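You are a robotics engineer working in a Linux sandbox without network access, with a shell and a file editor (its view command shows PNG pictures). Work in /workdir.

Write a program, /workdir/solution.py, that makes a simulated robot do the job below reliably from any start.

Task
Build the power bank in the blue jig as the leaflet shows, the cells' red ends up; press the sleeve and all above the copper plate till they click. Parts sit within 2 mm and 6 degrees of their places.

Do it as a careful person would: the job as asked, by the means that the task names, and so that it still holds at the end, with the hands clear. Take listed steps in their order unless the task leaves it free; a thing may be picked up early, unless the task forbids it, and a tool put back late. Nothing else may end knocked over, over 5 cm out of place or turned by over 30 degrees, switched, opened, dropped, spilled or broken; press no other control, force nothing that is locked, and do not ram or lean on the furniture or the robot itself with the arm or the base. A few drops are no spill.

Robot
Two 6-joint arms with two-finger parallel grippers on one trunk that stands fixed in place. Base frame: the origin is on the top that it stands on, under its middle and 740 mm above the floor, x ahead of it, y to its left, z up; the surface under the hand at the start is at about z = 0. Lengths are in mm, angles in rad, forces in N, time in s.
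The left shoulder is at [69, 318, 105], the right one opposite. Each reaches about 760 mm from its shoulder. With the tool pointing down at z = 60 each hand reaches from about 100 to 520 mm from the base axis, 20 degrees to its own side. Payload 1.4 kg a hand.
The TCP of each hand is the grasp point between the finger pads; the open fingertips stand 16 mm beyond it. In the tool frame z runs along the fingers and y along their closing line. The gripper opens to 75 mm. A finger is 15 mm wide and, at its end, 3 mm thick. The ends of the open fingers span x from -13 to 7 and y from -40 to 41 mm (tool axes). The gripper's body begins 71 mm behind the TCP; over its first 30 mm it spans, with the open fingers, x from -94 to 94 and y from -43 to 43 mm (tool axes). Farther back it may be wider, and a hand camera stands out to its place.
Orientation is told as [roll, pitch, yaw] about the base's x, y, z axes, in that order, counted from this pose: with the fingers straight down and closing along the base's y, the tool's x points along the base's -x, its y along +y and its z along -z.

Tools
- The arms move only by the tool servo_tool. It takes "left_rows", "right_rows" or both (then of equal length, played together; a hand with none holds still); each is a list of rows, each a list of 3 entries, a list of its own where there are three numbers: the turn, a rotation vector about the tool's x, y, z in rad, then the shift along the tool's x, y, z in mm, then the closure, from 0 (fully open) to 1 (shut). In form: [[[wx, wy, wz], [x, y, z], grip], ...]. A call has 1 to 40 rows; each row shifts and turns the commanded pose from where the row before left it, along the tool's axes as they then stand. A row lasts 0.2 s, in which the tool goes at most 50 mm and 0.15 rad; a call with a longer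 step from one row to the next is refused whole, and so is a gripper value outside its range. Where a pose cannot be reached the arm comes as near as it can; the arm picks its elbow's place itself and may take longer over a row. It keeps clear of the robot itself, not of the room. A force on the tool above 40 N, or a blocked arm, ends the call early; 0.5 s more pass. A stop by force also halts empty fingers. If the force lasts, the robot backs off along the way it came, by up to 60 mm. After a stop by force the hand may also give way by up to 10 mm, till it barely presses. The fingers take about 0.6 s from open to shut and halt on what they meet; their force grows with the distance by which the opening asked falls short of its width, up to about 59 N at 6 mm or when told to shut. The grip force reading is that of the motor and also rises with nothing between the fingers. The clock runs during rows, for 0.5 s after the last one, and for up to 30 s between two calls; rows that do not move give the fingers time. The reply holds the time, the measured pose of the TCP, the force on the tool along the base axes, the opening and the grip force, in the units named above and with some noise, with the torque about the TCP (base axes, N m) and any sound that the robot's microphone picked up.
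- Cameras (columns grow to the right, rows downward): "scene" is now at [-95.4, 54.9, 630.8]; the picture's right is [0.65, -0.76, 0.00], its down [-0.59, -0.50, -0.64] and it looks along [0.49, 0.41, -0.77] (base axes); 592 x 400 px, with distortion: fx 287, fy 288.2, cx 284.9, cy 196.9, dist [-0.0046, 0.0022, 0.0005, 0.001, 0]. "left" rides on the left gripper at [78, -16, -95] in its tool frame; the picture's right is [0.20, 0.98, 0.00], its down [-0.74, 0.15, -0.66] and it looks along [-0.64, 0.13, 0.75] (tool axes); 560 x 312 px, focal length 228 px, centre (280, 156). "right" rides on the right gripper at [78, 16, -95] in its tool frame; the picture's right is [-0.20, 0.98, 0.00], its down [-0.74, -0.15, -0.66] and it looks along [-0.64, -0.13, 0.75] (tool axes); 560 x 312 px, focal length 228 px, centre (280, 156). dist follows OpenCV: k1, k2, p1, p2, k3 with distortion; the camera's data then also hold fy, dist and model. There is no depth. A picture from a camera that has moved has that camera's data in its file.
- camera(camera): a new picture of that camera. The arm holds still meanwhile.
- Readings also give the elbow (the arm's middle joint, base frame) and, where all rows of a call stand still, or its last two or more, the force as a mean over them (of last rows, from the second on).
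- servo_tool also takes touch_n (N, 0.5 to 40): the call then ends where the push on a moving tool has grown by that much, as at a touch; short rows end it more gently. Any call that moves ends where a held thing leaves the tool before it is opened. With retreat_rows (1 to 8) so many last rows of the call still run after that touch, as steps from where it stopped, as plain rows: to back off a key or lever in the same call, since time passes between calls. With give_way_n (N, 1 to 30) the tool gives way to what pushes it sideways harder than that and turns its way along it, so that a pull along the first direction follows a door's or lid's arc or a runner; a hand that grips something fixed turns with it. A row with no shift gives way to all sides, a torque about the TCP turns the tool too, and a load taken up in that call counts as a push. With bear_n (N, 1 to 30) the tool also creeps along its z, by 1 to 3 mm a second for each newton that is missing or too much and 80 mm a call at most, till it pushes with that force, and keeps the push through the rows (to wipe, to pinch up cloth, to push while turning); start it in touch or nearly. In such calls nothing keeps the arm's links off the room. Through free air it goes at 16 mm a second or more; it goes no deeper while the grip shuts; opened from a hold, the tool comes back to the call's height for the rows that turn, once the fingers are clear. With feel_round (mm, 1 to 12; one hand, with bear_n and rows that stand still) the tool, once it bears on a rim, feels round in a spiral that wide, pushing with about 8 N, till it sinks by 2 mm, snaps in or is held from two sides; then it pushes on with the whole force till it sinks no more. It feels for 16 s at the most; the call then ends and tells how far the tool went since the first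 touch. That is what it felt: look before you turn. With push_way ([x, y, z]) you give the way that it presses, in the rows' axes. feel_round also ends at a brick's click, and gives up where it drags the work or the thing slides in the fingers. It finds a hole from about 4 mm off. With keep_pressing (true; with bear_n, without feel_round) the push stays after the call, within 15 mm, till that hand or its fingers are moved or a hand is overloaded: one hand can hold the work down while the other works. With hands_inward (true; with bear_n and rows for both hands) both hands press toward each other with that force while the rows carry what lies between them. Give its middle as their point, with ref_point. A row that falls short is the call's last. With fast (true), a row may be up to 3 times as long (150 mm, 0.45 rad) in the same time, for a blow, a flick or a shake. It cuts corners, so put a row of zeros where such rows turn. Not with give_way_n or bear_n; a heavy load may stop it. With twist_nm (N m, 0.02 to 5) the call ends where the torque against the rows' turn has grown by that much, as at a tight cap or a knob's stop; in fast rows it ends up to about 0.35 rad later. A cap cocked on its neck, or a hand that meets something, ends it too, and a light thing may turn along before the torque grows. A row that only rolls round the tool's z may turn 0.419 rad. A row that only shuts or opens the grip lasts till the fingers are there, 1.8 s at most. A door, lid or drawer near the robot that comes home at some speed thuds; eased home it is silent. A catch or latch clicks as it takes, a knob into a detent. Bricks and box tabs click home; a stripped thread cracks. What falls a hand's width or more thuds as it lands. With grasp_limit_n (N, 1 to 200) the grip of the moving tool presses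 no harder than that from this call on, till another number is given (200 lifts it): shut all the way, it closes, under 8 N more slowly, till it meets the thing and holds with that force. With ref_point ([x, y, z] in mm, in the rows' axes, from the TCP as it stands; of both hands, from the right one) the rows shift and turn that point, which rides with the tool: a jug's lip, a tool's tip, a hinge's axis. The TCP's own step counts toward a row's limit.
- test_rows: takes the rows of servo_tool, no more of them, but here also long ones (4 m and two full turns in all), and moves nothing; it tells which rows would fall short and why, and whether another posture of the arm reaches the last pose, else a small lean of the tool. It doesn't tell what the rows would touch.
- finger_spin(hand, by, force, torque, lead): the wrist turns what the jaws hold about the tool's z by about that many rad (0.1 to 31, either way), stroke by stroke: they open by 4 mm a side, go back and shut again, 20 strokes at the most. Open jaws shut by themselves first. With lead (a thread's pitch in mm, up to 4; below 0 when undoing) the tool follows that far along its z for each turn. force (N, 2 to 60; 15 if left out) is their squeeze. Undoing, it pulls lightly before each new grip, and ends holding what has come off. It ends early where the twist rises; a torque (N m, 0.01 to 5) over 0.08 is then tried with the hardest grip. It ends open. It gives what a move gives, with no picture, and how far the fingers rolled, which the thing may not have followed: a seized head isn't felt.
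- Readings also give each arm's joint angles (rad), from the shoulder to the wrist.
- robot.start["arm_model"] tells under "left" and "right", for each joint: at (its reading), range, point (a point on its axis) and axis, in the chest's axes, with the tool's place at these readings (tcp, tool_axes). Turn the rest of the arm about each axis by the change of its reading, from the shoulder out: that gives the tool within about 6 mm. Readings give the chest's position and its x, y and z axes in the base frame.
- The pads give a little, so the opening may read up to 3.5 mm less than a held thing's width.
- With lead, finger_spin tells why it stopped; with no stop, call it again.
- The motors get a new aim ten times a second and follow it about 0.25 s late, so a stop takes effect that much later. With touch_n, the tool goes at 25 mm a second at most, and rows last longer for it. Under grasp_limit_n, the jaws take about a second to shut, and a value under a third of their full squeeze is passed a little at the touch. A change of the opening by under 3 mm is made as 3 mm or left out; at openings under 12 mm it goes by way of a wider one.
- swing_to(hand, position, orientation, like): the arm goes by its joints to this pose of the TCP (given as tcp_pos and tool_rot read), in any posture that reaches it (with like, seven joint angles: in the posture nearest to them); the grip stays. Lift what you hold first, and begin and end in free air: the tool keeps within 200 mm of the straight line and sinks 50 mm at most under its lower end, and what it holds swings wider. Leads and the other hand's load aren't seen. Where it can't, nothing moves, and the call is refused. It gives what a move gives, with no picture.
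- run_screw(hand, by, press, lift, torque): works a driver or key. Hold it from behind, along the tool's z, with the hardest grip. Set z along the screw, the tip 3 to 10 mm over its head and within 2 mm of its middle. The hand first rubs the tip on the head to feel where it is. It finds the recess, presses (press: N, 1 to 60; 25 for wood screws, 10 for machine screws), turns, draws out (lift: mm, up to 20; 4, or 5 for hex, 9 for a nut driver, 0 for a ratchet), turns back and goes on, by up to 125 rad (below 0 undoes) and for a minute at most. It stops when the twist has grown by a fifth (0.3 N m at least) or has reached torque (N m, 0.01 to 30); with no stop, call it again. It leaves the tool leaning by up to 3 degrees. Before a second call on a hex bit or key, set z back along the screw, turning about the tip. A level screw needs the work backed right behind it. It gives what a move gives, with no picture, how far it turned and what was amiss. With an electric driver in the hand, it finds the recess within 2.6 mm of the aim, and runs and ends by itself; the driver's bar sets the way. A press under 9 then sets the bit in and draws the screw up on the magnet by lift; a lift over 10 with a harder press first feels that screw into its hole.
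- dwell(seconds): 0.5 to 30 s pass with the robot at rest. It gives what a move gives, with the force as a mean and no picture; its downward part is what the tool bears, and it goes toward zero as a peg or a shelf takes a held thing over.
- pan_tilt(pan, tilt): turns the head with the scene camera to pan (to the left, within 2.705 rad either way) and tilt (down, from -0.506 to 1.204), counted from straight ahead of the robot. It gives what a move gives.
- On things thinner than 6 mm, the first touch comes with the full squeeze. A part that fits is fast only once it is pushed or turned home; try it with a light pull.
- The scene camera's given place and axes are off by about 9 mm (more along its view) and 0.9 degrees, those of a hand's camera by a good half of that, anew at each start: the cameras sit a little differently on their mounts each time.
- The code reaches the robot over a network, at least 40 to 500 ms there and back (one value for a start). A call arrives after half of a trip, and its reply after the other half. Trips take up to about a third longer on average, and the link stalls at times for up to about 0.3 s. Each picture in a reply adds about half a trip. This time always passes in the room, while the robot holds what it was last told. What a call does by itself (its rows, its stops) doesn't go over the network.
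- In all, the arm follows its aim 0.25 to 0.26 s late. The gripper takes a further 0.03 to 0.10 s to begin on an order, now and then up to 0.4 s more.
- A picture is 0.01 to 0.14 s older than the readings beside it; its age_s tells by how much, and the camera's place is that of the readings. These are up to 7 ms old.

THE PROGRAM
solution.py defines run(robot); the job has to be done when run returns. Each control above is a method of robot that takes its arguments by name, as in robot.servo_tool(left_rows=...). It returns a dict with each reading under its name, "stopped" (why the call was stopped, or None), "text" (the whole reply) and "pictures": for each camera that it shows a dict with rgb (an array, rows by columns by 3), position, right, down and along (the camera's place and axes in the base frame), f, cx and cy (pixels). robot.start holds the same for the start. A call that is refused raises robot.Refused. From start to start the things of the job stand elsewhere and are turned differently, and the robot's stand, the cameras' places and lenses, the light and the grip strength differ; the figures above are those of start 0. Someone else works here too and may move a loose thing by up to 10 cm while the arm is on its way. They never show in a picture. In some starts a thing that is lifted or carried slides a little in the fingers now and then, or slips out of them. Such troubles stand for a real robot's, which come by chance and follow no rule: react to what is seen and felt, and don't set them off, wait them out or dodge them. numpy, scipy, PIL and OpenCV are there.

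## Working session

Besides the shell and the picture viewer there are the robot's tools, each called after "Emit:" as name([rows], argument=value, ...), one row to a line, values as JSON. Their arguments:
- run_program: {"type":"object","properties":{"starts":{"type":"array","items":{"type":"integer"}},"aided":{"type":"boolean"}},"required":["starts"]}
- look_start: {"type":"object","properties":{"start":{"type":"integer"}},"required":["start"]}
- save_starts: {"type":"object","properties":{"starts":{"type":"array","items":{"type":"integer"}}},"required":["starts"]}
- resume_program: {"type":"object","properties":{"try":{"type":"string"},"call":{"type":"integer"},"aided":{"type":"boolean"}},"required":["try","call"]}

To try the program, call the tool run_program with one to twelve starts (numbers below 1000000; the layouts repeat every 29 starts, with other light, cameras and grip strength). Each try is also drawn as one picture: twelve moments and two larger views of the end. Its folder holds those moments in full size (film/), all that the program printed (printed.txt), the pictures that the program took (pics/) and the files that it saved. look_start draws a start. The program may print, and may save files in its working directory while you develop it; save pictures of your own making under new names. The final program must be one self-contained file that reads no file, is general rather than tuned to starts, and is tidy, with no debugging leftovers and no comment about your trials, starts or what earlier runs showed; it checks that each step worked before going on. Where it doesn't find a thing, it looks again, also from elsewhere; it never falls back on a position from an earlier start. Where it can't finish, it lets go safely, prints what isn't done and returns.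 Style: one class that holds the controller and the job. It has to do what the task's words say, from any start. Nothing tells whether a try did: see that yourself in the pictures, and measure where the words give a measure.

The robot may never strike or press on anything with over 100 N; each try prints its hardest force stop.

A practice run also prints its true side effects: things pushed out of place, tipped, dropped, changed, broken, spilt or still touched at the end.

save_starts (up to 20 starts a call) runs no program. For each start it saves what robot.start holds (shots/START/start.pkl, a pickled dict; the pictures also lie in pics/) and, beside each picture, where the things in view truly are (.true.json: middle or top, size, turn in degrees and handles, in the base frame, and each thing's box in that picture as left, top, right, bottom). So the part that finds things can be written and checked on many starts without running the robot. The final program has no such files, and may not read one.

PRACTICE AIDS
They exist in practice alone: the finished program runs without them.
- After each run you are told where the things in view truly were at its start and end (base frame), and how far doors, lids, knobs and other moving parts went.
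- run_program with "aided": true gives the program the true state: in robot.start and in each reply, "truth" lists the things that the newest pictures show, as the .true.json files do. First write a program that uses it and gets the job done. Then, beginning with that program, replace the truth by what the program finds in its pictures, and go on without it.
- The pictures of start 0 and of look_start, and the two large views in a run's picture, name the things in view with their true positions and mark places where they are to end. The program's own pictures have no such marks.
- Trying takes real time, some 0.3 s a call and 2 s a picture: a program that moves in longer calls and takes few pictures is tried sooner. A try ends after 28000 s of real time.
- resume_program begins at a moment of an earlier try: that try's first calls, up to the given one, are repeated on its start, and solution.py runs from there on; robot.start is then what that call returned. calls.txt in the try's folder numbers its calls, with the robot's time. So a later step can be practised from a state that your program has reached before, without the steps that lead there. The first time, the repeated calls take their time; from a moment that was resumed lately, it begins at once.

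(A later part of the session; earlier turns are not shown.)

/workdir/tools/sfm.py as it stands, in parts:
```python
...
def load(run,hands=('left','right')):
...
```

```bash
cd /workdir && cat dev/base0.py dev/vis.py; cat /tmp/t.py; cat tools/armfit.py
```

```text
import numpy as np, pickle, time, sys, os
from scipy.spatial.transform import Rotation as Rot
R0=np.diag([-1.,1,-1])
def rot(rpy): return Rot.from_euler('xyz',rpy).as_matrix()@R0
def rpy_of(R): return Rot.from_matrix(R@R0).as_euler('xyz')
def rv(w): return Rot.from_rotvec(w).as_matrix()
def Rz(a): return rv([0,0,a])
def Ry(a): return rv([0,a,0])
def Rx(a): return rv([a,0,0])
SG={'left':-1,'right':1}
LO=np.array([-2.583,-1.535,0.035,-1.535,0.035,-2.059]);HI=np.array([3.019,2.059,3.054,1.535,3.106,2.059])
def fk(h,q):
    s=SG[h]
    R=Rz(s*q[0]);p=np.array([60,-300*s,105.])+R@[20,0,0]
    R=R@Ry(q[1]);p=p+R@[0,0,264]
    R=R@Ry(q[2]);p=p+R@[-60,0,245]
    R=R@Ry(q[3]);p=p+R@[0,0,74]
    R=R@Rx(s*(q[4]-np.pi/2))@Rz(s*q[5])
    return p+R@[44,0,166.35],R
def ik(h,p,R):
    s=SG[h]
    W=np.array(p)-R@[44,0,166.35]-[60,-300*s,105.]
    a=np.arctan2(W[1],W[0]);M=Rz(-a)@R
    th=np.arctan2(M[0,2],M[2,2])%(2*np.pi);b=np.arcsin(-M[1,2]);c=np.arctan2(M[1,0],M[1,1])
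    r=np.hypot(W[0],W[1])-20-74*np.sin(th);z=W[2]-74*np.cos(th)
    L1,L2=264,np.hypot(60,245);d=np.hypot(r,z)
    ce=(d*d-L1*L1-L2*L2)/(2*L1*L2)
    if abs(ce)>1: return None
    e=np.arccos(ce);q2=np.arctan2(r,z)-np.arctan2(L2*np.sin(e),L1+L2*ce);q3=e+np.arctan2(60,245)
    return np.array([s*a,q2,q3,th-q2-q3,np.pi/2+s*b,s*c])
def margin(h,p,R):
    q=ik(h,p,R)
    return -9 if q is None else min((q-LO).min(),(HI-q).min())
def tool(yaw,tilt): return Rz(yaw)@Ry(-tilt)@R0
class Bot:
    def __init__(s,robot):
        s.robot=robot;s.r=robot.start;s.log=[('start',{},robot.start)];s.g={'left':0,'right':0}
        s.out=open('log.txt','w')
    def say(s,*a): print(*a,file=s.out,flush=True)
    def pose(s,h): return np.array(s.r[h+'_tcp_pos']),rot(s.r[h+'_tool_rot'])
    def call(s,name,**kw):
        r=getattr(s.robot,name)(**kw)
        if 'clock' in r: s.r=r
        s.log.append((name,kw,r)); return r
    def save(s): pickle.dump(s.log,open('log.pkl','wb'))
    def go(s,h,p,Rb,g=None,step=30,**kw):
        if g is not None: s.g[h]=g
        p0,Ra=s.pose(h); p=np.array(p,float)
        w=Rot.from_matrix(Ra.T@Rb).as_rotvec()
        n=int(max(1,np.ceil(np.linalg.norm(p-p0)/step),np.ceil(np.linalg.norm(w)/0.1)))
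        rows=[];R=Ra
        for i in range(n):
            rows.append([list(w/n),list(R.T@(p-p0)/n),s.g[h]]); R=R@rv(w/n)
        r=s.call('servo_tool',**{h+'_rows':rows},**kw)
        s.say(h,p.round(1),rpy_of(Rb).round(3),'->',r[h+'_tcp_pos'],r[h+'_tool_rot'],r['stopped'],r['clock'],[k for k in r if 'reach' in k])
        return r
    def rows(s,h,rows,**kw):
        r=s.call('servo_tool',**{h+'_rows':[[list(map(float,w)),list(map(float,d)),s.g[h]] for w,d in rows]},**kw)
        s.say(h,len(rows),np.sum([d for w,d in rows],0),'->',r[h+'_tcp_pos'],r[h+'_tool_rot'],r[h+'_joint angles'],r[h+'_force'],r['stopped'],r['clock'])
        return r
    def cam(s,c): return s.call('camera',camera=c)
CAMP={'left':np.array([78,-16,-95.]),'right':np.array([78,16,-95.])}
CAMR={'left':np.array([[0.20,0.98,0],[-0.74,0.15,-0.66],[-0.64,0.13,0.75]]).T,'right':np.array([[-0.20,0.98,0],[-0.74,-0.15,-0.66],[-0.64,-0.13,0.75]]).T}
def viewpose(h,target,yaw,tilt,dist,v=80,u=280):
    R=tool(yaw,tilt);d=np.array([(u-280)/228,(v-156)/228,1]);d/=np.linalg.norm(d)
    return np.array(target)-R@(CAMP[h]+CAMR[h]@d*dist),R
def heading(h,p): return np.arctan2(p[1]+300*SG[h],p[0]-60)
def jgo(b,h,p,R,g=None):
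    """joint-interpolated move"""
    if g is not None: b.g[h]=g
    p0,Ra=b.pose(h);q0=ik(h,p0,Ra);q1=ik(h,p,R)
    n=2
    while True:
        P=[fk(h,q0+(q1-q0)*i/n) for i in range(n+1)]
        rows=[(Rot.from_matrix(A[1].T@B[1]).as_rotvec(),A[1].T@(B[0]-A[0])) for A,B in zip(P,P[1:])]
        if max(np.linalg.norm(w) for w,d in rows)<0.13 and max(np.linalg.norm(d) for w,d in rows)<35: break
        n+=1
    for k in range(0,n,40): b.rows(h,rows[k:k+40])
def shoot(b,h,target,dyaw,tilt,dist,v=80,zmin=95,tag=''):
    for k in range(60):
        p,R=viewpose(h,target,heading(h,target)+dyaw,tilt,dist+4*k,v)
        if p[2]>=zmin and (p+R@CAMP[h])[2]>zmin+15: break
    if margin(h,p,R)<0.02: b.say('skip',tag,dyaw,tilt);return
    jgo(b,h,p,R);r=b.cam(h);b.say('PIC',tag,r['taken'],dyaw,tilt,dist+4*k)
import sys,pickle,numpy as np,cv2
src=open('/workdir/src/00_head.py').read()+open('/workdir/src/05_shapes.py').read()+'class V:\n    def __init__(self):\n        self.casts={};self.models={n:self.model_of(l) for n,l in SHAPES.items()}\n'+open('/workdir/src/20_vision.py').read()
exec(src)
np.set_printoptions(precision=2,suppress=True,linewidth=170)
I4=np.eye(4)
def overlay(v,view,fits,sc=3,pad=25,box=None,gam=.75,title=''):
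    px=np.vstack([f.seen.pixels for f in fits if f.count] or [np.array([[0,0],[559,311]])])
    lo=np.maximum(px.min(0)-pad,0).astype(int);hi=np.minimum(px.max(0)+pad,view.free.shape[::-1]).astype(int)
    if box: sc=min(box[0]/(hi[0]-lo[0]),box[1]/(hi[1]-lo[1]))
    im=(255*np.clip(view.image[lo[1]:hi[1],lo[0]:hi[0]]/235,0,1)**gam).astype(np.uint8)[...,::-1]
    im=cv2.resize(im,None,fx=sc,fy=sc,interpolation=cv2.INTER_CUBIC)
    for f in fits:
        if not f.count: continue
        for p,w in zip(f.seen.pixels,f.pull):
            cv2.circle(im,tuple(np.rint(((p-lo+.5)*sc-.5)*16).astype(int)),14,(0,255,0) if w>.25 else (255,0,255),-1,cv2.LINE_AA,4)
    if view.camera!='scene': im=im[::-1,::-1].copy()
    cv2.putText(im,title,(3,12),0,.42,(0,255,255))
    return im
def tile(ims,cols,out):
    w=max(i.shape[1] for i in ims);h=max(i.shape[0] for i in ims)
    M=np.zeros((h*((len(ims)+cols-1)//cols),w*cols,3),np.uint8)
    for k,i in enumerate(ims): M[k//cols*h:k//cols*h+i.shape[0],k%cols*w:k%cols*w+i.shape[1]]=i
    cv2.imwrite(out,M)
exec(open('/workdir/dev/vis.py').read())
import time
F,Xp,x=pickle.load(open('/workdir/dev/ba11.pkl','rb'))
v=V()
def mk(f):
    w=v.view_of(f['h'],dict(rgb=f['rgb'],f=f['f'],cx=280,cy=156,position=f['p'],right=f['R'][:,0],down=f['R'][:,1],along=f['R'][:,2]))
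    w.free=(255-cv2.imread(f'/workdir/dev/mask_{f["h"]}.png',0))//255;return w
N={f['name']:f for f in F};ims=[]
r=np.radians
for n,name,T,reach,sw in [('006/053_left','jig',flat(215,10,0,r(-90)),12,.2),('006/053_left','bottom cap',flat(281,6,0,r(-91)),12,.2),('006/043_left','top cap',flat(400,25,0,r(-70)),15,.4),('006/016_left','cell frame',flat(308,293,0,r(-89)),12,.2),('006/003_left','sleeve',flat(405,154,0,r(-86)),12,.2),('006/021_left','cell',flat(209,365,0,0),12,0),('006/098_right','copper plate',flat(318,-202,16,r(-98)),15,.2),('006/091_right','board',flat(396,-215,16,r(-98)),15,.2),('006/106_right','indicator',flat(158,-130,0,0),15,0)]:
    w=mk(N[n]);t=time.time();f=v.locate(w,[(name,I4)],T,spread(.3,10,15,1),reach,sw)
    print(name,f.pose[:3,3],np.degrees(yaw_of(f.pose)).round(1),round(f.score,2),f.count,round(f.share,2),round(time.time()-t,2))
    ims.append(overlay(v,w,[f],box=(600,420),title=name))
tile(ims,3,'/workdir/view/a.png')
import sys;sys.path.insert(0,'/workdir/tools')
from sfm import *
from scipy.optimize import least_squares
def chain(h,q):
    s=SG[h];P=[];A=[]
    p=np.array([60,-300*s,105.]);P.append(p);A.append(np.array([0,0,s]))
    R=Rz(s*q[0]);p=p+R@[20,0,0];P.append(p);A.append(R[:,1])
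    R=R@Ry(q[1]);p=p+R@[0,0,264];P.append(p);A.append(R[:,1])
    R=R@Ry(q[2]);p=p+R@[-60,0,245];P.append(p);A.append(R[:,1])
    R=R@Ry(q[3]);p=p+R@[0,0,74];P.append(p);A.append(s*R[:,0])
    R=R@Rx(s*(q[4]-np.pi/2));A.append(s*R[:,2]);P.append(p);R=R@Rz(s*q[5])
    return np.array(P),np.array(A),p+R@[44,0,166.35],R
def grav(h,q):
    P,A,t,R=chain(h,q)
    C=[(1,(P[1]+P[2])/2,1.4),(2,(P[2]+P[3])/2,1.0),(3,(P[3]+P[4])/2,0.46),(4,P[4]+R@[0,0,20],0.35),(5,P[4]+R@[25,0,85],0.7)]
    return np.array([sum(np.cross(c-P[j],[0,0,-9.81*m])@A[j] for k,c,m in C if k>=j) for j in range(6)])/1000
def fit(F,X,mode,show=True):
    h=F[0]['h'];Q=np.array([ik(h,f['tp'],f['tR']) for f in F]);G=np.array([grav(h,q) for q in Q])
    # plane
    best=None;rs=np.random.RandomState(0);Xn=X[(np.abs(X[:,2])<45)&(X[:,0]<520)]
    for it in range(2000):
        a,b,c=Xn[rs.choice(len(Xn),3,False)];n=np.cross(b-a,c-a);n/=np.linalg.norm(n)+1e-9;n*=np.sign(n[2]);d=(Xn-a)@n
        sc=(np.abs(d)<0.8).sum()-(d<-2).sum()
        if best is None or sc>best[0]: best=(sc,np.abs(d)<1.0)
    PL=Xn[best[1]]
    cp=np.mean([f['tR'].T@(f['p0']-f['tp']) for f in F],0);cR=F[0]['tR'].T@F[0]['R0']
    dq=np.sign(np.diff(Q,axis=0,prepend=Q[:1]))
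    def res(x,full=False):
        Rg=rv(x[0:3]);tg=x[3:6];sg=1+x[6];o=x[7:13];cr=x[13:16];ct=x[16:19];c=x[19:25];sc=x[25:31];bl=x[31:37]
        r=[]
        for f,q,g,d in zip(F,Q,G,dq):
            p,R=fk(h,q+o+c*g+sc*(q-Q.mean(0))+bl*np.tanh(g/0.05))
            Rt=Rg@f['R'];pt=sg*Rg@(f['p']-[300,0,0])+tg+[300,0,0]
            Rm=R@rv(cr)@cR;pm=p+R@(cp+ct)
            r.append(np.r_[np.degrees(Rot.from_matrix(Rt@Rm.T).as_rotvec()),pt+Rt[:,2]*124-pm-Rm[:,2]*124])
        r=np.array(r)
        if full: return r
        pl=(sg*(PL-[300,0,0])@Rg.T+tg)[:,2]
        return np.r_[(r/[.15,.15,.15,.7,.7,.7]).ravel(),pl/2,x[2]/0.05,x[3:5]/20,o/0.05,cr/0.01,ct/4,c/(0.03 if 'c' in mode else 1e-6),sc/(0.03 if 's' in mode else 1e-6),bl/(0.02 if 'b' in mode else 1e-6)]
    s=least_squares(res,np.zeros(37),x_scale='jac',loss='soft_l1');x=s.x;r=res(x,True)
    print(mode,'cost',round(s.cost,1),'rms',np.sqrt((r**2).mean(0)),'npl',len(PL),'scale',round(x[6],4))
    if show: print('  off',np.degrees(x[7:13]),'camrot',np.degrees(x[13:16]),'camt',x[16:19],'\n  c deg/Nm',np.degrees(x[19:25]),'sc',x[25:31],'bl',np.degrees(x[31:37]))
    return x,r,Q,G
if __name__=='__main__':
  for s in (11,12,16):
    F,X=pickle.load(open(f'/workdir/dev/sfm{s}.pkl','rb'));F=F[:1]+F[13:]
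    print(s)
    for mode in ('','c','s','b','cb'): x,r,Q,G=fit(F,X,mode)
  print(G.min(0),G.max(0));print(Q.min(0),Q.max(0))
```

View /workdir/start0/pics/000_scene.png

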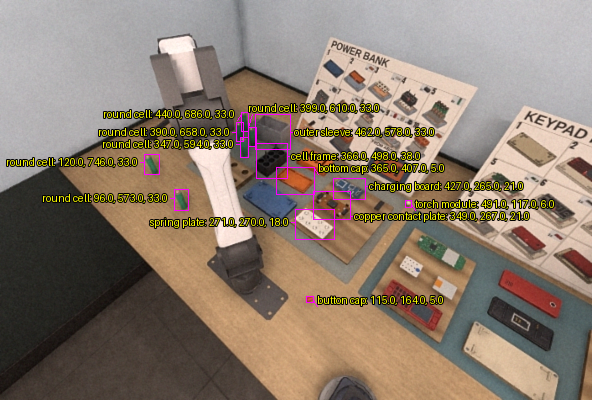

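```bash
cd /workdir && ls view shots/0 shots/0/pics runs/008_start11 runs/006_start11; cat tools/ba2.py tools/mont.py tools/crop.py tools/ortho.py tools/truths.py; cat solution.py; grep PIC runs/006_start11/log.txt | awk '{printf "%s %s %s %s %s %s| ", $2,$3,$4,$5,$6,$7}'
```

```text
runs/006_start11:
calls.txt
film
film.png
log.pkl
log.txt
pics
printed.txt
solution.py

runs/008_start11:
calls.txt
film
film.png
log.pkl
log.txt
pics
printed.txt
solution.py

shots/0:
pics
start.pkl

shots/0/pics:
000_left.json
000_left.png
000_left.true.json
000_right.json
000_right.png
000_right.true.json
000_scene.json
000_scene.png
000_scene.true.json

view:
a.png
b.png
c.png
m0.png
m12.png
m18.png
m24.png
m6.png
med_left.png
med_right.png
import sys;sys.path.insert(0,'/workdir/tools')
from armfit import *
HI_={'left':0,'right':1}
NP=18
def model(f,x):
    x=x[HI_[f['h']]*NP:][:NP]
    p,R=fk(f['h'],f['Q']+x[:6]+x[12:18]*f['G'])
    return p+R@(f['cp']+x[9:12]),R@rv(x[6:9])@f['cR']
def ba2(F,tr,init=None):
    for h in HI_:
        Fh=[f for f in F if f['h']==h]
        if not Fh: continue
        cp=np.mean([f['tR'].T@(f['p0']-f['tp']) for f in Fh],0);cR=Rot.from_matrix([f['tR'].T@f['R0'] for f in Fh]).mean().as_matrix()
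        print(h,cp,cR.T.round(4).tolist())
        for f in Fh:
            Rt=f['R0']@cR.T;f['Q']=ik(h,f['p0']-Rt@cp,Rt);f['G']=grav(h,f['Q']);f['cp']=cp;f['cR']=cR
    N=len(F);x=np.zeros(2*NP) if init is None else init.copy();dl=np.zeros((N,6));cam=np.zeros(2)
    def poses():
        for f,d in zip(F,dl):
            p,R=model(f,x);c=p+R[:,2]*100;f['R']=rv(d[:3])@R;f['p']=c+d[3:]-f['R'][:,2]*100
    poses()
    hi=np.array([HI_[f['h']] for f in F])
    for rnd,sc in enumerate([8,3,1.5,0.6,0.4,0.3]):
        X=np.array([tri(F,t) for t in tr])
        ok=[k for k,t in enumerate(tr) if all(40<(X[k]-F[i]['p'])@F[i]['R'][:,2]<1500 for i,_ in t)]
        X=X[ok];T=[tr[k] for k in ok]
        ci=np.array([i for t in T for i,_ in t]);pi=np.array([k for k,t in enumerate(T) for a in t]);n=np.array([F[i]['n'][j] for t in T for i,j in t])
        for it in range(6):
            R=np.array([f['R'] for f in F]);P=np.array([f['p'] for f in F])
            D=X[pi]-P[ci];Y=np.einsum('nji,nj->ni',R[ci],D);Y[:,2]=np.maximum(Y[:,2],10);u=Y[:,:2]/Y[:,2:]
            e=(u*(1+cam[hi[ci]][:,None])-n)*228;en=np.linalg.norm(e,axis=1);w=1/np.sqrt(1+(en/sc)**2)/0.3
            Jp=np.zeros((len(Y),2,3));Jp[:,0,0]=Jp[:,1,1]=1/Y[:,2];Jp[:,:,2]=-u/Y[:,2:];Jp*=228
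            JX=Jp@R[ci].transpose(0,2,1)*w[:,None,None];Jc=np.concatenate([JX@skew(D),-JX,(u*228*w[:,None])[...,None]],2)
            rows=np.arange(2*len(Y)).reshape(-1,2,1)
            cols=np.c_[ci[:,None]*6+np.arange(6),6*N+hi[ci]]
            A=sp.csr_matrix((Jc.ravel(),(np.broadcast_to(rows,Jc.shape).ravel(),np.broadcast_to(cols[:,None],Jc.shape).ravel())),shape=(2*len(Y),6*N+2))
            B=sp.csr_matrix((JX.ravel(),(np.broadcast_to(rows,JX.shape).ravel(),np.broadcast_to((pi[:,None]*3+np.arange(3))[:,None],JX.shape).ravel())),shape=(2*len(Y),3*len(X)))
            ew=(e*w[:,None]).ravel()
            V=np.zeros((len(X),3,3));np.add.at(V,pi,JX.transpose(0,2,1)@JX);V+=1e-5*np.eye(3)
            Vi=sp.bsr_matrix((np.linalg.inv(V),np.arange(len(X)),np.arange(len(X)+1))).tocsr()
            W=A.T@B;H=(A.T@A-W@Vi@W.T).toarray();g=A.T@ew-W@(Vi@(B.T@ew))
            M=np.zeros((6*N+2,6*N+2+2*NP));M[:,:6*N+2]=np.eye(6*N+2)
            for i,f in enumerate(F):
                M[6*i+3:6*i+6,6*i:6*i+3]=skew(f['R'][:,2]*100)
                p0,Ra=model(f,x)
                for k in range(NP):
                    kk=HI_[f['h']]*NP+k;xx=x.copy();xx[kk]+=1e-5;p1,Rb=model(f,xx);dR=Rb@Ra.T
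                    M[6*i:6*i+6,6*N+2+kk]=np.r_[dR[2,1],dR[0,2],dR[1,0],p1-p0]/1e-5
            pw=np.r_[np.tile([1/0.002**2]*3+[1/0.5**2]*3,N),1/0.01**2,1/0.01**2,np.tile([1/0.05**2]*6+[1/0.01**2]*3+[1/4**2]*3+[1e8,1/0.003**2,1/0.003**2,1/.02**2,1/.02**2,1e8],2)]
            pe=np.r_[dl.ravel(),cam,x]
            dd=-np.linalg.solve(M.T@H@M+np.diag(pw),M.T@g+pw*pe);d=M@dd;dX=-(Vi@(B.T@ew+W.T@d)).reshape(-1,3)
            X+=np.clip(dX,-60,60);dl+=dd[:6*N].reshape(-1,6);cam+=dd[6*N:6*N+2];x+=dd[6*N+2:];poses()
        print('round',rnd,len(X),len(e),'median',np.median(en).round(3),'cam',cam*1000,'dl',np.degrees(dl[:,:3].std(0)),dl[:,3:].std(0))
    for i,f in enumerate(F): f['nobs']=int(((ci==i)&(en<1)).sum());f['dl']=dl[i]
    for k in (0,1):
        y=x[k*NP:][:NP];print('off',np.degrees(y[:6]),'rot',np.degrees(y[6:9]),'t',y[9:12],'c',np.degrees(y[12:]))
    good=np.array([np.median(en[pi==k])<0.5 and np.linalg.eigvalsh(V[k])[0]>0.5 for k in range(len(X))])
    return X[good],x
if __name__=='__main__':
    F=[]
    for r in sys.argv[2:]:
        Fr=load(r);import glob,os
        names=[os.path.basename(n)[:-4] for n in sorted(glob.glob(f'/workdir/runs/{r}/pics/*.png')) if 'scene' not in n and '000_' not in n]
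        for f,n in zip(Fr,names): f['name']=r[:3]+'/'+n
        if r.startswith('008'): Fr=[f for f in Fr if f['h']=='left' and int(f['name'][4:7])>80]
        if r.startswith('007'): Fr=Fr[:1]+Fr[13:]
        F+=Fr
    tr=build(F);X,x=ba2(F,tr)
    for f in F: f.pop('d')
    pickle.dump((F,X,x),open(sys.argv[1],'wb'))
    print([f['nobs'] for f in F])
import sys
from PIL import Image, ImageDraw
# mont.py out cols scale rot files...
out,cols,scale,rot=sys.argv[1],int(sys.argv[2]),float(sys.argv[3]),int(sys.argv[4])
ims=[]
for f in sys.argv[5:]:
    im=Image.open(f).convert('RGB')
    if rot: im=im.rotate(rot)
    im=im.resize((int(im.width*scale),int(im.height*scale)),Image.LANCZOS)
    ImageDraw.Draw(im).text((3,3),f.split('/')[-1],fill=(255,255,0))
    ims.append(im)
w=max(i.width for i in ims);h=max(i.height for i in ims)
M=Image.new('RGB',(w*cols,h*((len(ims)+cols-1)//cols)))
for k,i in enumerate(ims): M.paste(i,(k%cols*w,k//cols*h))
M.save(out)
import sys,cv2,numpy as np
# crop.py out cols scale gamma  file:x0,y0,w,h ...   (coordinates in the 180-deg rotated picture)
out,cols,sc,gam=sys.argv[1],int(sys.argv[2]),float(sys.argv[3]),float(sys.argv[4]);ims=[]
for a in sys.argv[5:]:
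    f,b=a.split(':');x,y,w,h=map(int,b.split(','));im=cv2.imread(f)
    if 'scene' not in f: im=im[::-1,::-1]
    im=(255*(im[y:y+h,x:x+w]/255.)**gam).astype(np.uint8)
    ims.append(cv2.resize(im,None,fx=sc,fy=sc,interpolation=cv2.INTER_CUBIC))
w=max(i.shape[1] for i in ims);h=max(i.shape[0] for i in ims)
M=np.zeros((h*((len(ims)+cols-1)//cols),w*cols,3),np.uint8)
for k,i in enumerate(ims): M[k//cols*h:k//cols*h+i.shape[0],k%cols*w:k%cols*w+i.shape[1]]=i
cv2.imwrite(out,M)
import sys;sys.path.insert(0,'/workdir/tools')
from sfm import *
def ortho(F,c,yaw,z,w,h,sc=6,nbest=4,gam=0.8,axes=None,title=''):
    xs=(np.arange(int(w*sc))+.5)/sc-w/2;ys=h/2-(np.arange(int(h*sc))+.5)/sc
    X,Y=np.meshgrid(xs,ys);R=Rz(np.radians(yaw))
    P=(np.stack([X,Y,np.full_like(X,z)],-1) if axes is None else axes(X,Y,z))@R.T+[c[0],c[1],0]
    S=[]
    for f in F:
        C=(P-f['p'])@f['R'];uv=(C[...,:2]/np.maximum(C[...,2:],1)*f['f']+f['c']-0.5).astype(np.float32)
        m=255-cv2.imread(f'/workdir/dev/mask_{f["h"]}.png',0)
        ok=(cv2.remap(m,uv[...,0],uv[...,1],0)>0)&(C[...,2]>10)
        if ok.mean()<0.5: continue
        d=f['p']-P.mean((0,1));q=ok.mean()**.5*(abs(d[2]) if axes is None else abs((R@axes(0,0,1.))@d))/np.linalg.norm(d)**2
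        im=cv2.remap(f['rgb'],uv[...,0],uv[...,1],cv2.INTER_CUBIC).astype(np.float32);im[~ok]=np.nan
        S.append((q,im,f['name']))
    S.sort(key=lambda s:-s[0]);S=S[:nbest]
    im=np.nan_to_num(np.nanmean([s[1] for s in S],0));im=(255*np.clip(im/255*1.15,0,1)**gam).astype(np.uint8)[...,::-1].copy()
    for x in range(-int(w/2)//10*10,int(w/2)+1,10):
        cv2.putText(im,str(x),(int((x+w/2)*sc)-8,im.shape[0]-3),0,.35,(0,255,255))
        for y in range(-int(h/2)//10*10,int(h/2)+1,10):
            cv2.drawMarker(im,(int((x+w/2)*sc),int((h/2-y)*sc)),(0,255,255),0,5)
            if x==0: cv2.putText(im,str(y),(0,int((h/2-y)*sc)+3),0,.35,(0,255,255))
    cv2.putText(im,title+' z=%.1f '%z+' '.join(s[2] for s in S[:3]),(20,12),0,.4,(255,255,255))
    return im
def tile(ims,cols,out):
    w=max(i.shape[1] for i in ims);h=max(i.shape[0] for i in ims)
    M=np.zeros((h*((len(ims)+cols-1)//cols),w*cols,3),np.uint8)
    for k,i in enumerate(ims): M[k//cols*h:k//cols*h+i.shape[0],k%cols*w:k%cols*w+i.shape[1]]=i
    cv2.imwrite(out,M)
import json,sys,pickle,glob
for s in range(7,29):
    T={}
    things=[]
    for c in ['scene','left','right']:
        try: d=json.load(open(f'shots/{s}/pics/000_{c}.true.json'))
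        except: continue
        for t in d['things']:
            k=(t['name'],tuple(t['centre']))
            if k not in T: T[k]=t
    st=pickle.load(open(f'shots/{s}/start.pkl','rb'))
    print('S',s,[int(v) for v in st['left_tcp_pos']],[int(v) for v in st['right_tcp_pos']],st['head pan, tilt'])
    o=''
    for k,t in sorted(T.items()):
        n=t['name']; n={'round cell':'c','bottom cap':'BC','button cap':'btn','cell frame':'FR','charge indicator':'ind','charging board':'brd','copper contact plate':'cu','outer sleeve':'SL','spring plate':'sp','torch module':'tor'}.get(n,n)
        o+=' %s(%d,%d%s'%(n,t['centre'][0],t['centre'][1],'' if n=='c' else ',%d;%d'%(t['centre'][2],t['yaw']))+(' T%d'%t['tilt'] if t['tilt'] else '')+')'
    print(o)
import numpy as np, pickle, time, sys, os
from scipy.spatial.transform import Rotation as Rot
R0=np.diag([-1.,1,-1])
def rot(rpy): return Rot.from_euler('xyz',rpy).as_matrix()@R0
def rpy_of(R): return Rot.from_matrix(R@R0).as_euler('xyz')
def rv(w): return Rot.from_rotvec(w).as_matrix()
def Rz(a): return rv([0,0,a])
def Ry(a): return rv([0,a,0])
def Rx(a): return rv([a,0,0])
SG={'left':-1,'right':1}
LO=np.array([-2.583,-1.535,0.035,-1.535,0.035,-2.059]);HI=np.array([3.019,2.059,3.054,1.535,3.106,2.059])
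def fk(h,q):
    s=SG[h]
    R=Rz(s*q[0]);p=np.array([60,-300*s,105.])+R@[20,0,0]
    R=R@Ry(q[1]);p=p+R@[0,0,264]
    R=R@Ry(q[2]);p=p+R@[-60,0,245]
    R=R@Ry(q[3]);p=p+R@[0,0,74]
    R=R@Rx(s*(q[4]-np.pi/2))@Rz(s*q[5])
    return p+R@[44,0,166.35],R
def ik(h,p,R):
    s=SG[h]
    W=np.array(p)-R@[44,0,166.35]-[60,-300*s,105.]
    a=np.arctan2(W[1],W[0]);M=Rz(-a)@R
    th=np.arctan2(M[0,2],M[2,2])%(2*np.pi);b=np.arcsin(-M[1,2]);c=np.arctan2(M[1,0],M[1,1])
    r=np.hypot(W[0],W[1])-20-74*np.sin(th);z=W[2]-74*np.cos(th)
    L1,L2=264,np.hypot(60,245);d=np.hypot(r,z)
    ce=(d*d-L1*L1-L2*L2)/(2*L1*L2)
    if abs(ce)>1: return None
    e=np.arccos(ce);q2=np.arctan2(r,z)-np.arctan2(L2*np.sin(e),L1+L2*ce);q3=e+np.arctan2(60,245)
    return np.array([s*a,q2,q3,th-q2-q3,np.pi/2+s*b,s*c])
def margin(h,p,R):
    q=ik(h,p,R)
    return -9 if q is None else min((q-LO).min(),(HI-q).min())
def tool(yaw,tilt): return Rz(yaw)@Ry(-tilt)@R0
class Bot:
    def __init__(s,robot):
        s.robot=robot;s.r=robot.start;s.log=[('start',{},robot.start)];s.g={'left':0,'right':0}
        s.out=open('log.txt','w')
    def say(s,*a): print(*a,file=s.out,flush=True)
    def pose(s,h): return np.array(s.r[h+'_tcp_pos']),rot(s.r[h+'_tool_rot'])
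    def call(s,name,**kw):
        r=getattr(s.robot,name)(**kw)
        if 'clock' in r: s.r=r
        s.log.append((name,kw,r)); return r
    def save(s): pickle.dump(s.log,open('log.pkl','wb'))
    def go(s,h,p,Rb,g=None,step=30,**kw):
        if g is not None: s.g[h]=g
        p0,Ra=s.pose(h); p=np.array(p,float)
        w=Rot.from_matrix(Ra.T@Rb).as_rotvec()
        n=int(max(1,np.ceil(np.linalg.norm(p-p0)/step),np.ceil(np.linalg.norm(w)/0.1)))
        rows=[];R=Ra
        for i in range(n):
            rows.append([list(w/n),list(R.T@(p-p0)/n),s.g[h]]); R=R@rv(w/n)
        r=s.call('servo_tool',**{h+'_rows':rows},**kw)
        s.say(h,p.round(1),rpy_of(Rb).round(3),'->',r[h+'_tcp_pos'],r[h+'_tool_rot'],r['stopped'],r['clock'],[k for k in r if 'reach' in k])
        return r
    def rows(s,h,rows,**kw):
        r=s.call('servo_tool',**{h+'_rows':[[list(map(float,w)),list(map(float,d)),s.g[h]] for w,d in rows]},**kw)
        s.say(h,len(rows),np.sum([d for w,d in rows],0),'->',r[h+'_tcp_pos'],r[h+'_tool_rot'],r[h+'_joint angles'],r[h+'_force'],r['stopped'],r['clock'])
        return r
    def cam(s,c): return s.call('camera',camera=c)
CAMP={'left':np.array([78,-16,-95.]),'right':np.array([78,16,-95.])}
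CAMR={'left':np.array([[0.20,0.98,0],[-0.74,0.15,-0.66],[-0.64,0.13,0.75]]).T,'right':np.array([[-0.20,0.98,0],[-0.74,-0.15,-0.66],[-0.64,-0.13,0.75]]).T}
def viewpose(h,target,yaw,tilt,dist,v=80,u=280):
    R=tool(yaw,tilt);d=np.array([(u-280)/228,(v-156)/228,1]);d/=np.linalg.norm(d)
    return np.array(target)-R@(CAMP[h]+CAMR[h]@d*dist),R
def heading(h,p): return np.arctan2(p[1]+300*SG[h],p[0]-60)
def jgo(b,h,p,R,g=None):
    """joint-interpolated move"""
    if g is not None: b.g[h]=g
    p0,Ra=b.pose(h);q0=ik(h,p0,Ra);q1=ik(h,p,R)
    n=2
    while True:
        P=[fk(h,q0+(q1-q0)*i/n) for i in range(n+1)]
        rows=[(Rot.from_matrix(A[1].T@B[1]).as_rotvec(),A[1].T@(B[0]-A[0])) for A,B in zip(P,P[1:])]
        if max(np.linalg.norm(w) for w,d in rows)<0.13 and max(np.linalg.norm(d) for w,d in rows)<35: break
        n+=1
    for k in range(0,n,40): b.rows(h,rows[k:k+40])
def shoot(b,h,target,dyaw,tilt,dist,v=80,zmin=95,tag=''):
    for k in range(60):
        p,R=viewpose(h,target,heading(h,target)+dyaw,tilt,dist+4*k,v)
        if p[2]>=zmin and (p+R@CAMP[h])[2]>zmin+15: break
    if margin(h,p,R)<0.02: b.say('skip',tag,dyaw,tilt);return
    jgo(b,h,p,R);r=b.cam(h);b.say('PIC',tag,r['taken'],dyaw,tilt,dist+4*k)
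def run(robot):
    b=Bot(robot);Z=[0,0,0]
    # gripper seen from the other hand
    jgo(b,'left',[300,150,160],tool(-0.9,0.5))
    jgo(b,'right',[300,-150,160],tool(0.9,0.5))
    jgo(b,'left',[260,40,130],tool(0,0.0))
    def look(T,yaw,tilt,dist,v=110):
        p,R=viewpose('right',T,yaw,tilt,dist,v)
        b.say(p,margin('right',p,R))
        if margin('right',p,R)>0.02 and p[2]>95: jgo(b,'right',p,R);b.cam('right')
    for d in (225,255): 
        for yaw in (1.57,1.2,1.9): look([260,40,150],yaw,0.85,d,130)
    look([260,40,200],1.57,0.9,300,130);look([260,40,200],1.2,0.9,300,130);look([260,40,200],1.0,1.1,300,130)
    look([260,40,150],1.57,0.85,225,130)
    b.cam('left')
    for g in (0.25,0.5,0.75,0.9,1.0):
        b.g['left']=g;b.rows('left',[(Z,Z)]*4);b.cam('right');b.cam('left');b.say(b.r['left_opening'],b.r['left_gripper_force'])
    look([260,40,175],1.57,0.85,290,130)
    for yaw in (-0.5,-1.0,-1.57,-2.2,0.5,1.0):
        if margin('left',[260,70,130],tool(yaw,0))<0.02: continue
        jgo(b,'left',[260,70,130],tool(yaw,0.0),g=0);b.cam('right');b.cam('scene')
        b.g['left']=1;b.rows('left',[(Z,Z)]*4);b.cam('right')
    jgo(b,'right',[300,-250,150],tool(0.3,0.4))
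    jgo(b,'left',[300,100,170],tool(-0.5,0.5),g=0)
    # leaflet
    for y in (150,90,30,-30,-90):
      for x,z,t in [(505,120,0.75),(535,190,0.9),(565,265,1.0)]:
        yaw=-0.45 if y<60 else -0.2
        p=[x-10,y-10,z];R=tool(yaw,t)
        if margin('left',p,R)>0.02: jgo(b,'left',p,R);b.cam('left')
        else: b.say('skip',p)
      jgo(b,'left',[440,y+40,200],tool(-0.4,0.8))
    b.save()
frame 0 0.1 156  | frame 0.7 0.1 156  | frame -0.7 0.1 156  | frame 1.4 0.1 156  | frame -1.4 0.1 156  | frame -0.7 0.45 168  | frame 0 0.45 168  | frame 0.7 0.45 168  | sleeve 0 0.1 156  | sleeve 0.7 0.1 156  | sleeve -0.7 0.1 156  | sleeve 1.4 0.1 156  | sleeve -1.4 0.1 156  | sleeve -0.7 0.45 168  | sleeve 0 0.45 168  | sleeve 0.7 0.45 168  | topcap 0 0.45 176  | bottom 0 0.05 188  | bottom 0.7 0.05 188  | bottom -0.7 0.05 188  | bottom 0 0.45 200  | jig 0 0.05 188  | jig 0.7 0.05 188  | jig -0.7 0.05 188  | jig 0 0.45 200  | cover 0 0.0 130  | cover 0.8 0.0 130  | cover -0.8 0.0 130  | cover -0.5 0.4 114  | cover 0.3 0.4 114  | board 0 0.0 130  | board 0.8 0.0 130  | board -0.8 0.0 130  | board -0.5 0.4 114  | board 0.3 0.4 114  | copper 0 0.0 130  | copper 0.8 0.0 130  | copper -0.8 0.0 130  | copper -0.5 0.4 114  | copper 0.3 0.4 114  | spring 0 0.0 134  | spring 0.8 0.0 134  | spring -0.8 0.0 134  | spring -0.5 0.4 118  | spring 0.3 0.4 118  | torch 0 0.0 142  | torch 0.8 0.0 142  | torch -0.8 0.0 142  | torch -0.5 0.4 158  | torch 0.3 0.4 158  | ind 0 0.0 142  | ind 0.8 0.0 142  | ind -0.8 0.0 142  | ind -0.5 0.4 158  | ind 0.3 0.4 158  | jig 0 0.1 188  | jig -0.7 0.1 188  | jig -0.3 0.5 200  | bottom 0 0.1 156  | bottom -0.7 0.1 156  | bottom -0.3 0.5 156  | topcap -0.7 0.1 140  | topcap -0.3 0.5 132  | 
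```

```bash
cd /workdir && ls runs/008_start11/pics | grep png | tail -18; python3 -c "
import pickle
F,X,x=pickle.load(open('dev/ba11.pkl','rb'))
print([ (f['name'],f['nobs']) for f in F])
"; cat tools/sfm.py | head -40; cat shots/11/pics/000_scene.true.json | head -60
```

```text
071_scene.png
073_right.png
075_right.png
076_scene.png
078_right.png
084_left.png
086_left.png
088_left.png
092_left.png
094_left.png
096_left.png
100_left.png
103_left.png
105_left.png
109_left.png
111_left.png
114_left.png
117_left.png
[('006/003_left', 31), ('006/006_left', 0), ('006/008_left', 62), ('006/011_left', 0), ('006/014_left', 27), ('006/016_left', 54), ('006/018_left', 42), ('006/021_left', 0), ('006/023_left', 67), ('006/025_left', 22), ('006/028_left', 41), ('006/031_left', 0), ('006/034_left', 4), ('006/036_left', 45), ('006/038_left', 116), ('006/041_left', 75), ('006/043_left', 189), ('006/045_left', 109), ('006/048_left', 66), ('006/050_left', 101), ('006/053_left', 93), ('006/055_left', 100), ('006/057_left', 59), ('006/060_left', 62), ('006/062_left', 51), ('006/067_right', 0), ('006/070_right', 0), ('006/072_right', 0), ('006/075_right', 0), ('006/077_right', 0), ('006/079_right', 9), ('006/082_right', 10), ('006/084_right', 13), ('006/087_right', 2), ('006/089_right', 2), ('006/091_right', 7), ('006/094_right', 0), ('006/096_right', 0), ('006/098_right', 19), ('006/101_right', 15), ('006/103_right', 7), ('006/106_right', 9), ('006/108_right', 0), ('006/110_right', 36), ('006/113_right', 11), ('006/115_right', 0), ('006/117_right', 0), ('006/120_right', 13), ('006/122_right', 34), ('006/124_right', 8), ('006/126_right', 7), ('006/129_right', 0), ('006/131_right', 16), ('006/133_right', 42), ('006/136_right', 11), ('006/139_right', 14), ('006/141_right', 6), ('006/144_right',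 26), ('006/146_right', 14), ('006/148_right', 4), ('006/150_right', 28), ('006/153_right', 12), ('006/155_right', 5), ('007/003_left', 229), ('007/047_left', 210), ('007/049_left', 146), ('007/051_left', 201), ('007/054_left', 187), ('007/056_left', 133), ('007/058_left', 143), ('007/060_left', 79), ('007/063_left', 140), ('007/065_left', 167), ('007/067_left', 161), ('007/069_left', 168), ('007/072_left', 124), ('007/074_left', 129), ('007/076_left', 100), ('007/078_left', 103), ('007/081_left', 117), ('007/083_left', 74), ('007/085_left', 86), ('007/087_left', 104), ('007/090_left', 121), ('007/092_left', 110), ('007/094_left', 107), ('007/096_left', 101), ('007/099_left', 121), ('007/101_left', 180), ('007/103_left', 238), ('007/105_left', 219), ('007/108_left', 192), ('007/110_left', 218), ('008/084_left', 170), ('008/086_left', 167), ('008/088_left', 51), ('008/092_left', 190), ('008/094_left', 222), ('008/096_left', 81), ('008/100_left', 130), ('008/103_left', 180), ('008/105_left', 85), ('008/109_left', 166), ('008/111_left', 165), ('008/114_left', 137), ('008/117_left', 100)]
import sys,pickle,cv2,numpy as np,scipy.sparse as sp
sys.path.insert(0,'/workdir/dev')
from base0 import *
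np.set_printoptions(precision=3,suppress=True,linewidth=160)
def skew(v):
    S=np.zeros(v.shape[:-1]+(3,3));S[...,0,1]=-v[...,2];S[...,0,2]=v[...,1];S[...,1,0]=v[...,2];S[...,1,2]=-v[...,0];S[...,2,0]=-v[...,1];S[...,2,1]=v[...,0];return S
def load(run,hands=('left','right')):
    L=pickle.load(open(f'/workdir/runs/{run}/log.pkl','rb'));F=[];last=L[0][2]
    for n,k,r in L:
        if 'clock' in r: last=r
        if n=='camera':
            for h,p in r['pictures'].items():
                if h not in hands: continue
                R=np.array([p['right'],p['down'],p['along']]).T;u,s,v=np.linalg.svd(R);R=u@v
                F.append(dict(h=h,rgb=p['rgb'],R0=R,p0=np.array(p['position']),f=p['f'],c=np.array([p['cx'],p['cy']]),q=np.array(last[h+'_joint angles'])[[0,1,3,4,5,6]],tp=np.array(last[h+'_tcp_pos']),tR=rot(last[h+'_tool_rot']),force=last[h+'_force']))
    return F
def build(F):
    sift=cv2.SIFT_create(3000,contrastThreshold=0.02)
    for f in F:
        g=cv2.cvtColor(f['rgb'],cv2.COLOR_RGB2GRAY);m=255-cv2.imread(f'/workdir/dev/mask_{f["h"]}.png',0)
        k,d=sift.detectAndCompute(g,m);f['uv']=np.array([x.pt for x in k])-0.25+0.5;d=np.sqrt(d/d.sum(1,keepdims=True));f['d']=d
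        f['n']=(f['uv']-f['c'])/f['f']
    par={}
    def find(a):
        while par.setdefault(a,a)!=a: par[a]=par[par[a]];a=par[a]
        return a
    for i,a in enumerate(F):
        for j in range(i+1,len(F)):
            b=F[j]
            if a['R0'][:,2]@b['R0'][:,2]<0.7 or np.linalg.norm(a['p0']-b['p0'])>170: continue
            S=a['d']@b['d'].T;o=np.argpartition(-S,1,1)[:,:2];r=np.arange(len(S))
            d=np.sqrt(np.maximum(2-2*S[r[:,None],o],0));ok=(d[:,0]<0.78*d[:,1])&(S.argmax(0)[o[:,0]]==r)
            I=r[ok];J=o[ok,0]
            if len(I)<15: continue
            E,m=cv2.findEssentialMat(a['n'][I],b['n'][J],np.eye(3),cv2.RANSAC,0.999,0.7/228)
            if m is None or m.sum()<15: continue
            for x,y in zip(I[m[:,0]>0],J[m[:,0]>0]): par[find((i,x))]=find((j,y))
    T={}
    for a in list(par): T.setdefault(find(a),[]).append(a)
    tr=[]
{"time_s": 0.0, "things": [{"name": "bottom cap", "centre": [281.0, 6.0, 5.0], "size": [100.0, 56.0, 10.0], "yaw": -91.0, "tilt": 0, "foot_top_z": [0.0, 11.0], "box": [262, 200, 304, 222]}, {"name": "spring plate", "centre": [231.0, -173.0, 18.0], "size": [89.0, 45.0, 5.0], "yaw": -92.0, "tilt": 0, "foot_top_z": [16.0, 21.0], "box": [340, 220, 381, 239]}, {"name": "cell frame", "centre": [308.0, 293.0, 38.0], "size": [89.0, 45.0, 75.0], "yaw": -89.0, "tilt": 0, "foot_top_z": [0.0, 75.0], "box": [143, 183, 188, 209]}, {"name": "round cell", "centre": [472.0, 250.0, 33.0], "size": [18.0, 18.0, 65.0], "yaw": 80.0, "tilt": 0, "foot_top_z": [0.0, 65.0], "box": [189, 133, 201, 154]}, {"name": "round cell", "centre": [318.0, 94.0, 33.0], "size": [18.0, 18.0, 65.0], "yaw": 111.0, "tilt": 0, "foot_top_z": [0.0, 65.0], "box": [242, 181, 252, 202]}, {"name": "round cell", "centre": [95.0, 8.0, 33.0], "size": [18.0, 18.0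, 65.0], "yaw": -47.0, "tilt": 0, "foot_top_z": [0.0, 65.0], "box": [277, 275, 286, 294]}, {"name": "round cell", "centre": [124.0, 70.0, 33.0], "size": [18.0, 18.0, 65.0], "yaw": 70.0, "tilt": 0, "foot_top_z": [0.0, 65.0], "box": [245, 260, 256, 279]}, {"name": "round cell", "centre": [209.0, 365.0, 33.0], "size": [18.0, 18.0, 65.0], "yaw": -18.0, "tilt": 0, "foot_top_z": [0.0, 65.0], "box": [115, 220, 131, 240]}, {"name": "round cell", "centre": [115.0, -40.0, 33.0], "size": [18.0, 18.0, 65.0], "yaw": -118.0, "tilt": 0, "foot_top_z": [0.0, 65.0], "box": [299, 266, 311, 284]}, {"name": "round cell", "centre": [298.0, 150.0, 33.0], "size": [18.0, 18.0, 65.0], "yaw": -54.0, "tilt": 0, "foot_top_z": [0.0, 65.0], "box": [217, 188, 229, 209]}, {"name": "round cell", "centre": [66.0, 61.0, 33.0], "size": [18.0, 18.0, 65.0], "yaw": -138.0, "tilt": 0, "foot_top_z": [0.0, 65.0], "box": [247, 290, 259, 308]}, {"name": "copper contact plate", "centre": [308.0, -176.0, 21.0], "size": [89.0, 45.0, 10.0], "yaw": -92.0, "tilt": 0, "foot_top_z": [16.0, 27.0], "box": [339, 190, 377, 210]}, {"name": "outer sleeve", "centre": [405.0, 154.0, 33.0], "size": [100.0, 56.0, 65.0], "yaw": -86.0, "tilt": 0, "foot_top_z": [0.0, 65.0], "box": [204, 147, 247, 180]}, {"name": "charging board", "centre": [386.0, -180.0, 21.0], "size": [80.0, 40.0, 10.0], "yaw": -92.0, "tilt": 0, "foot_top_z": [16.0, 26.0], "box": [339, 168, 371, 183]}, {"name": "charge indicator", "centre": [141.0, -121.0, 6.0], "size": [20.0, 20.0, 12.0], "yaw": 106.0, "tilt": 0, "foot_top_z": [0.0, 12.0], "box": [335, 263, 345, 274]}, {"name": "torch module", "centre": [229.0, -82.0, 6.0], "size": [13.0, 13.0, 12.0], "yaw": 10.0, "tilt": 90, "foot_top_z": [-1.0, 14.0], "box": [318, 228, 323, 234]}]}
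```

```bash
cd /workdir && P=runs/008_start11/pics; python3 tools/mont.py view/a.png 3 1.15 180 $P/084_left.png $P/086_left.png $P/088_left.png $P/092_left.png $P/094_left.png $P/096_left.png $P/100_left.png $P/103_left.png $P/105_left.png $P/109_left.png $P/111_left.png $P/114_left.png
```

```text
(no output)
```

View /workdir/view/a.png

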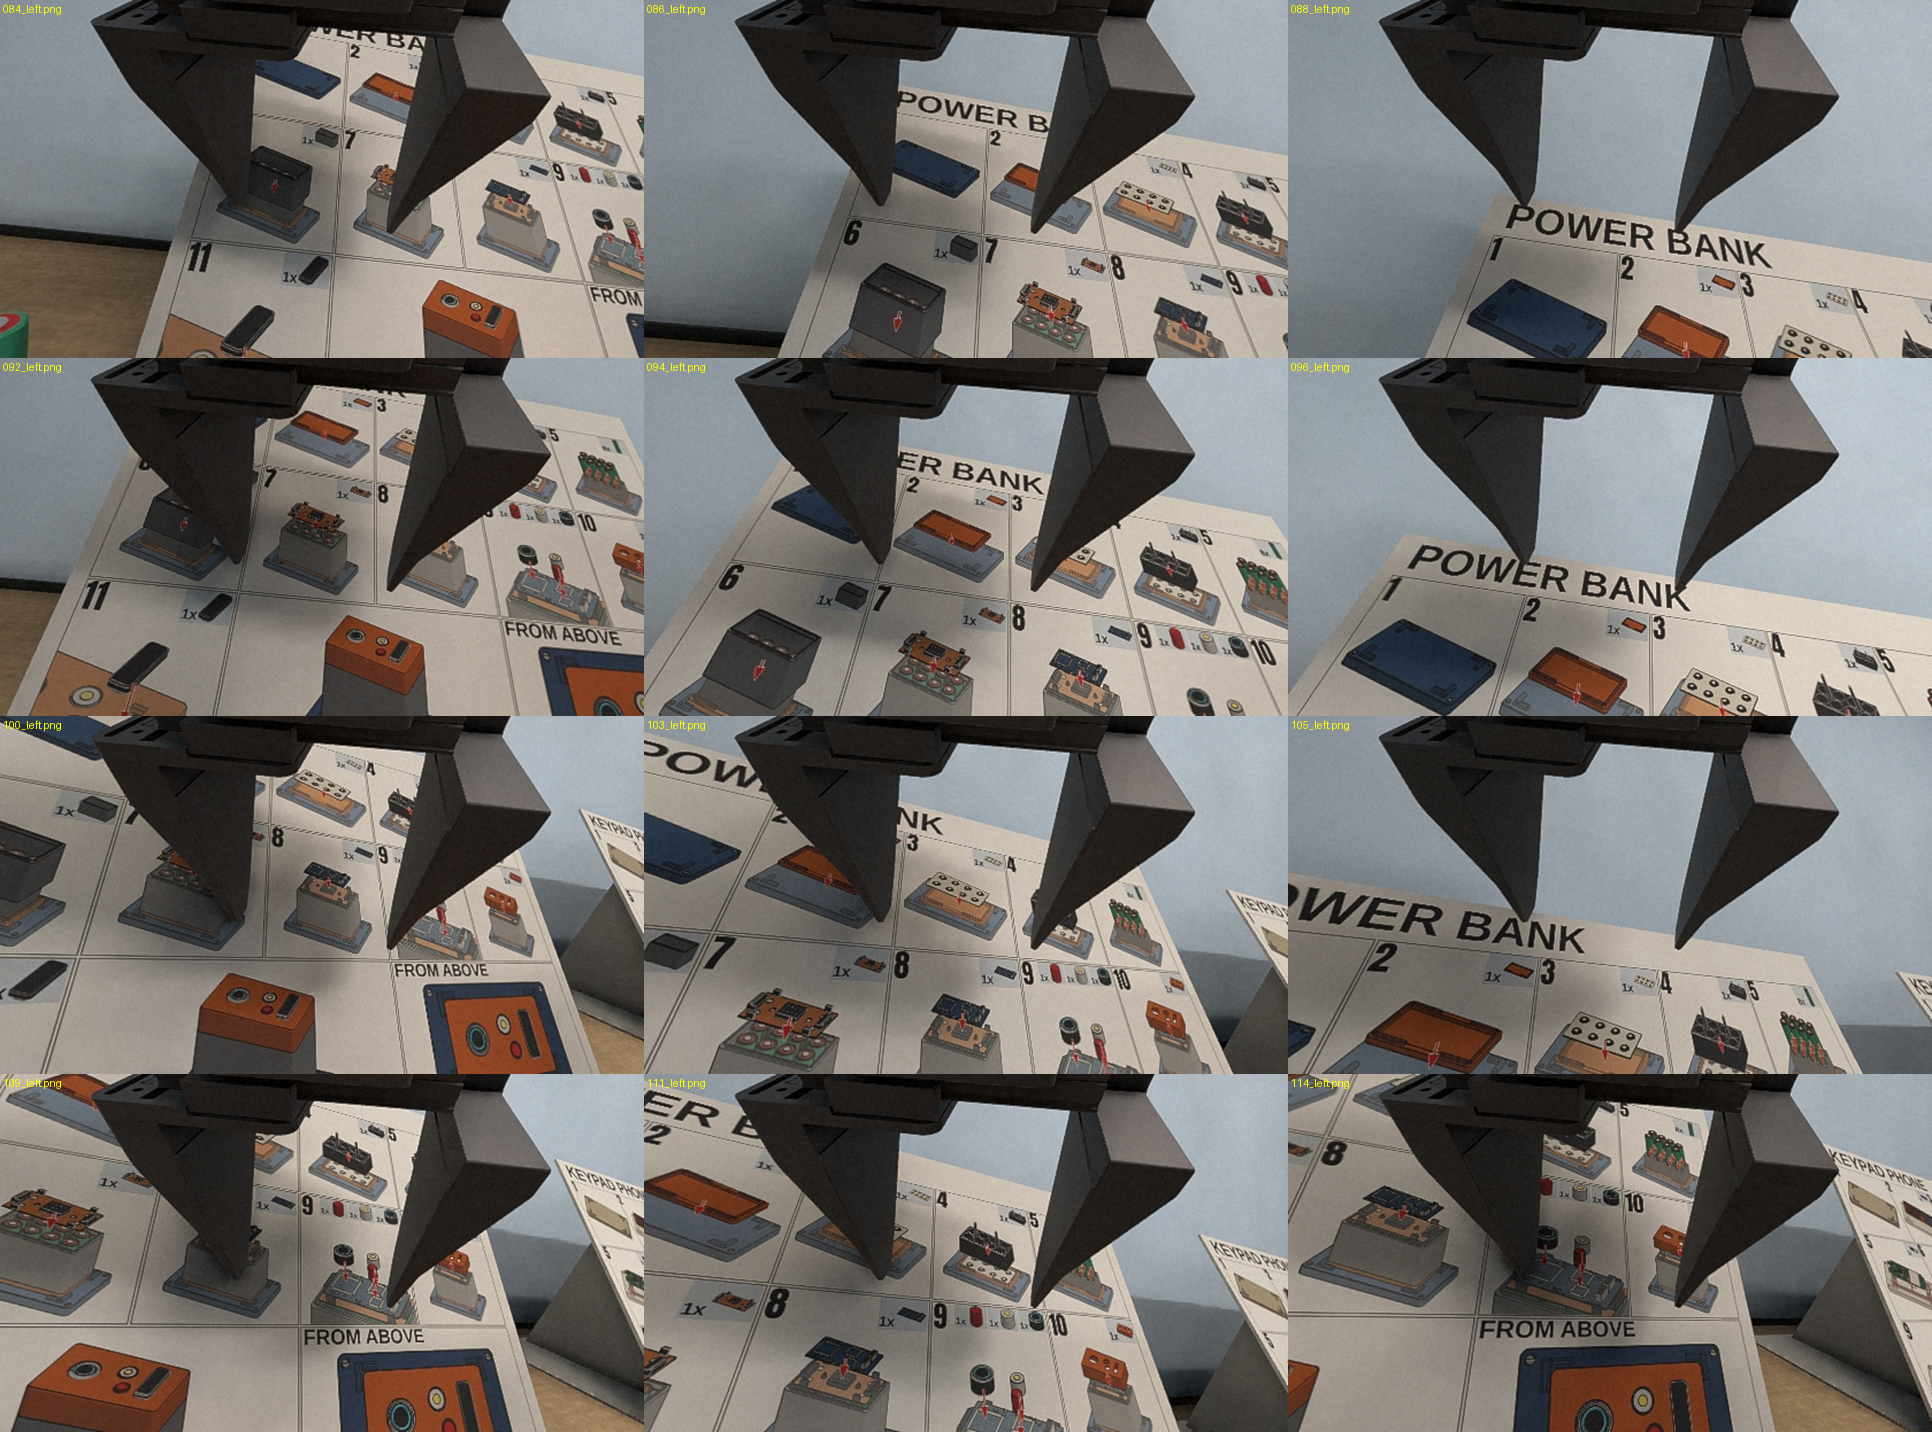

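```bash
cd /workdir && P=runs/006_start11/pics; python3 tools/crop.py view/a.png 4 2.4 0.7 $P/067_right.png:190,165,200,140 $P/070_right.png:190,165,200,140 $P/075_right.png:190,165,200,140 $P/077_right.png:190,165,200,140 $P/079_right.png:190,165,200,140 $P/082_right.png:190,165,200,140 $P/084_right.png:190,165,200,140 $P/089_right.png:190,165,200,140 $P/091_right.png:190,165,200,140 $P/094_right.png:190,165,200,140 $P/096_right.png:190,165,200,140 $P/101_right.png:190,165,200,140 $P/103_right.png:190,165,200,140 $P/106_right.png:190,165,200,140 $P/108_right.png:190,165,200,140 $P/113_right.png:190,165,200,140
```

```text
(no output)
```

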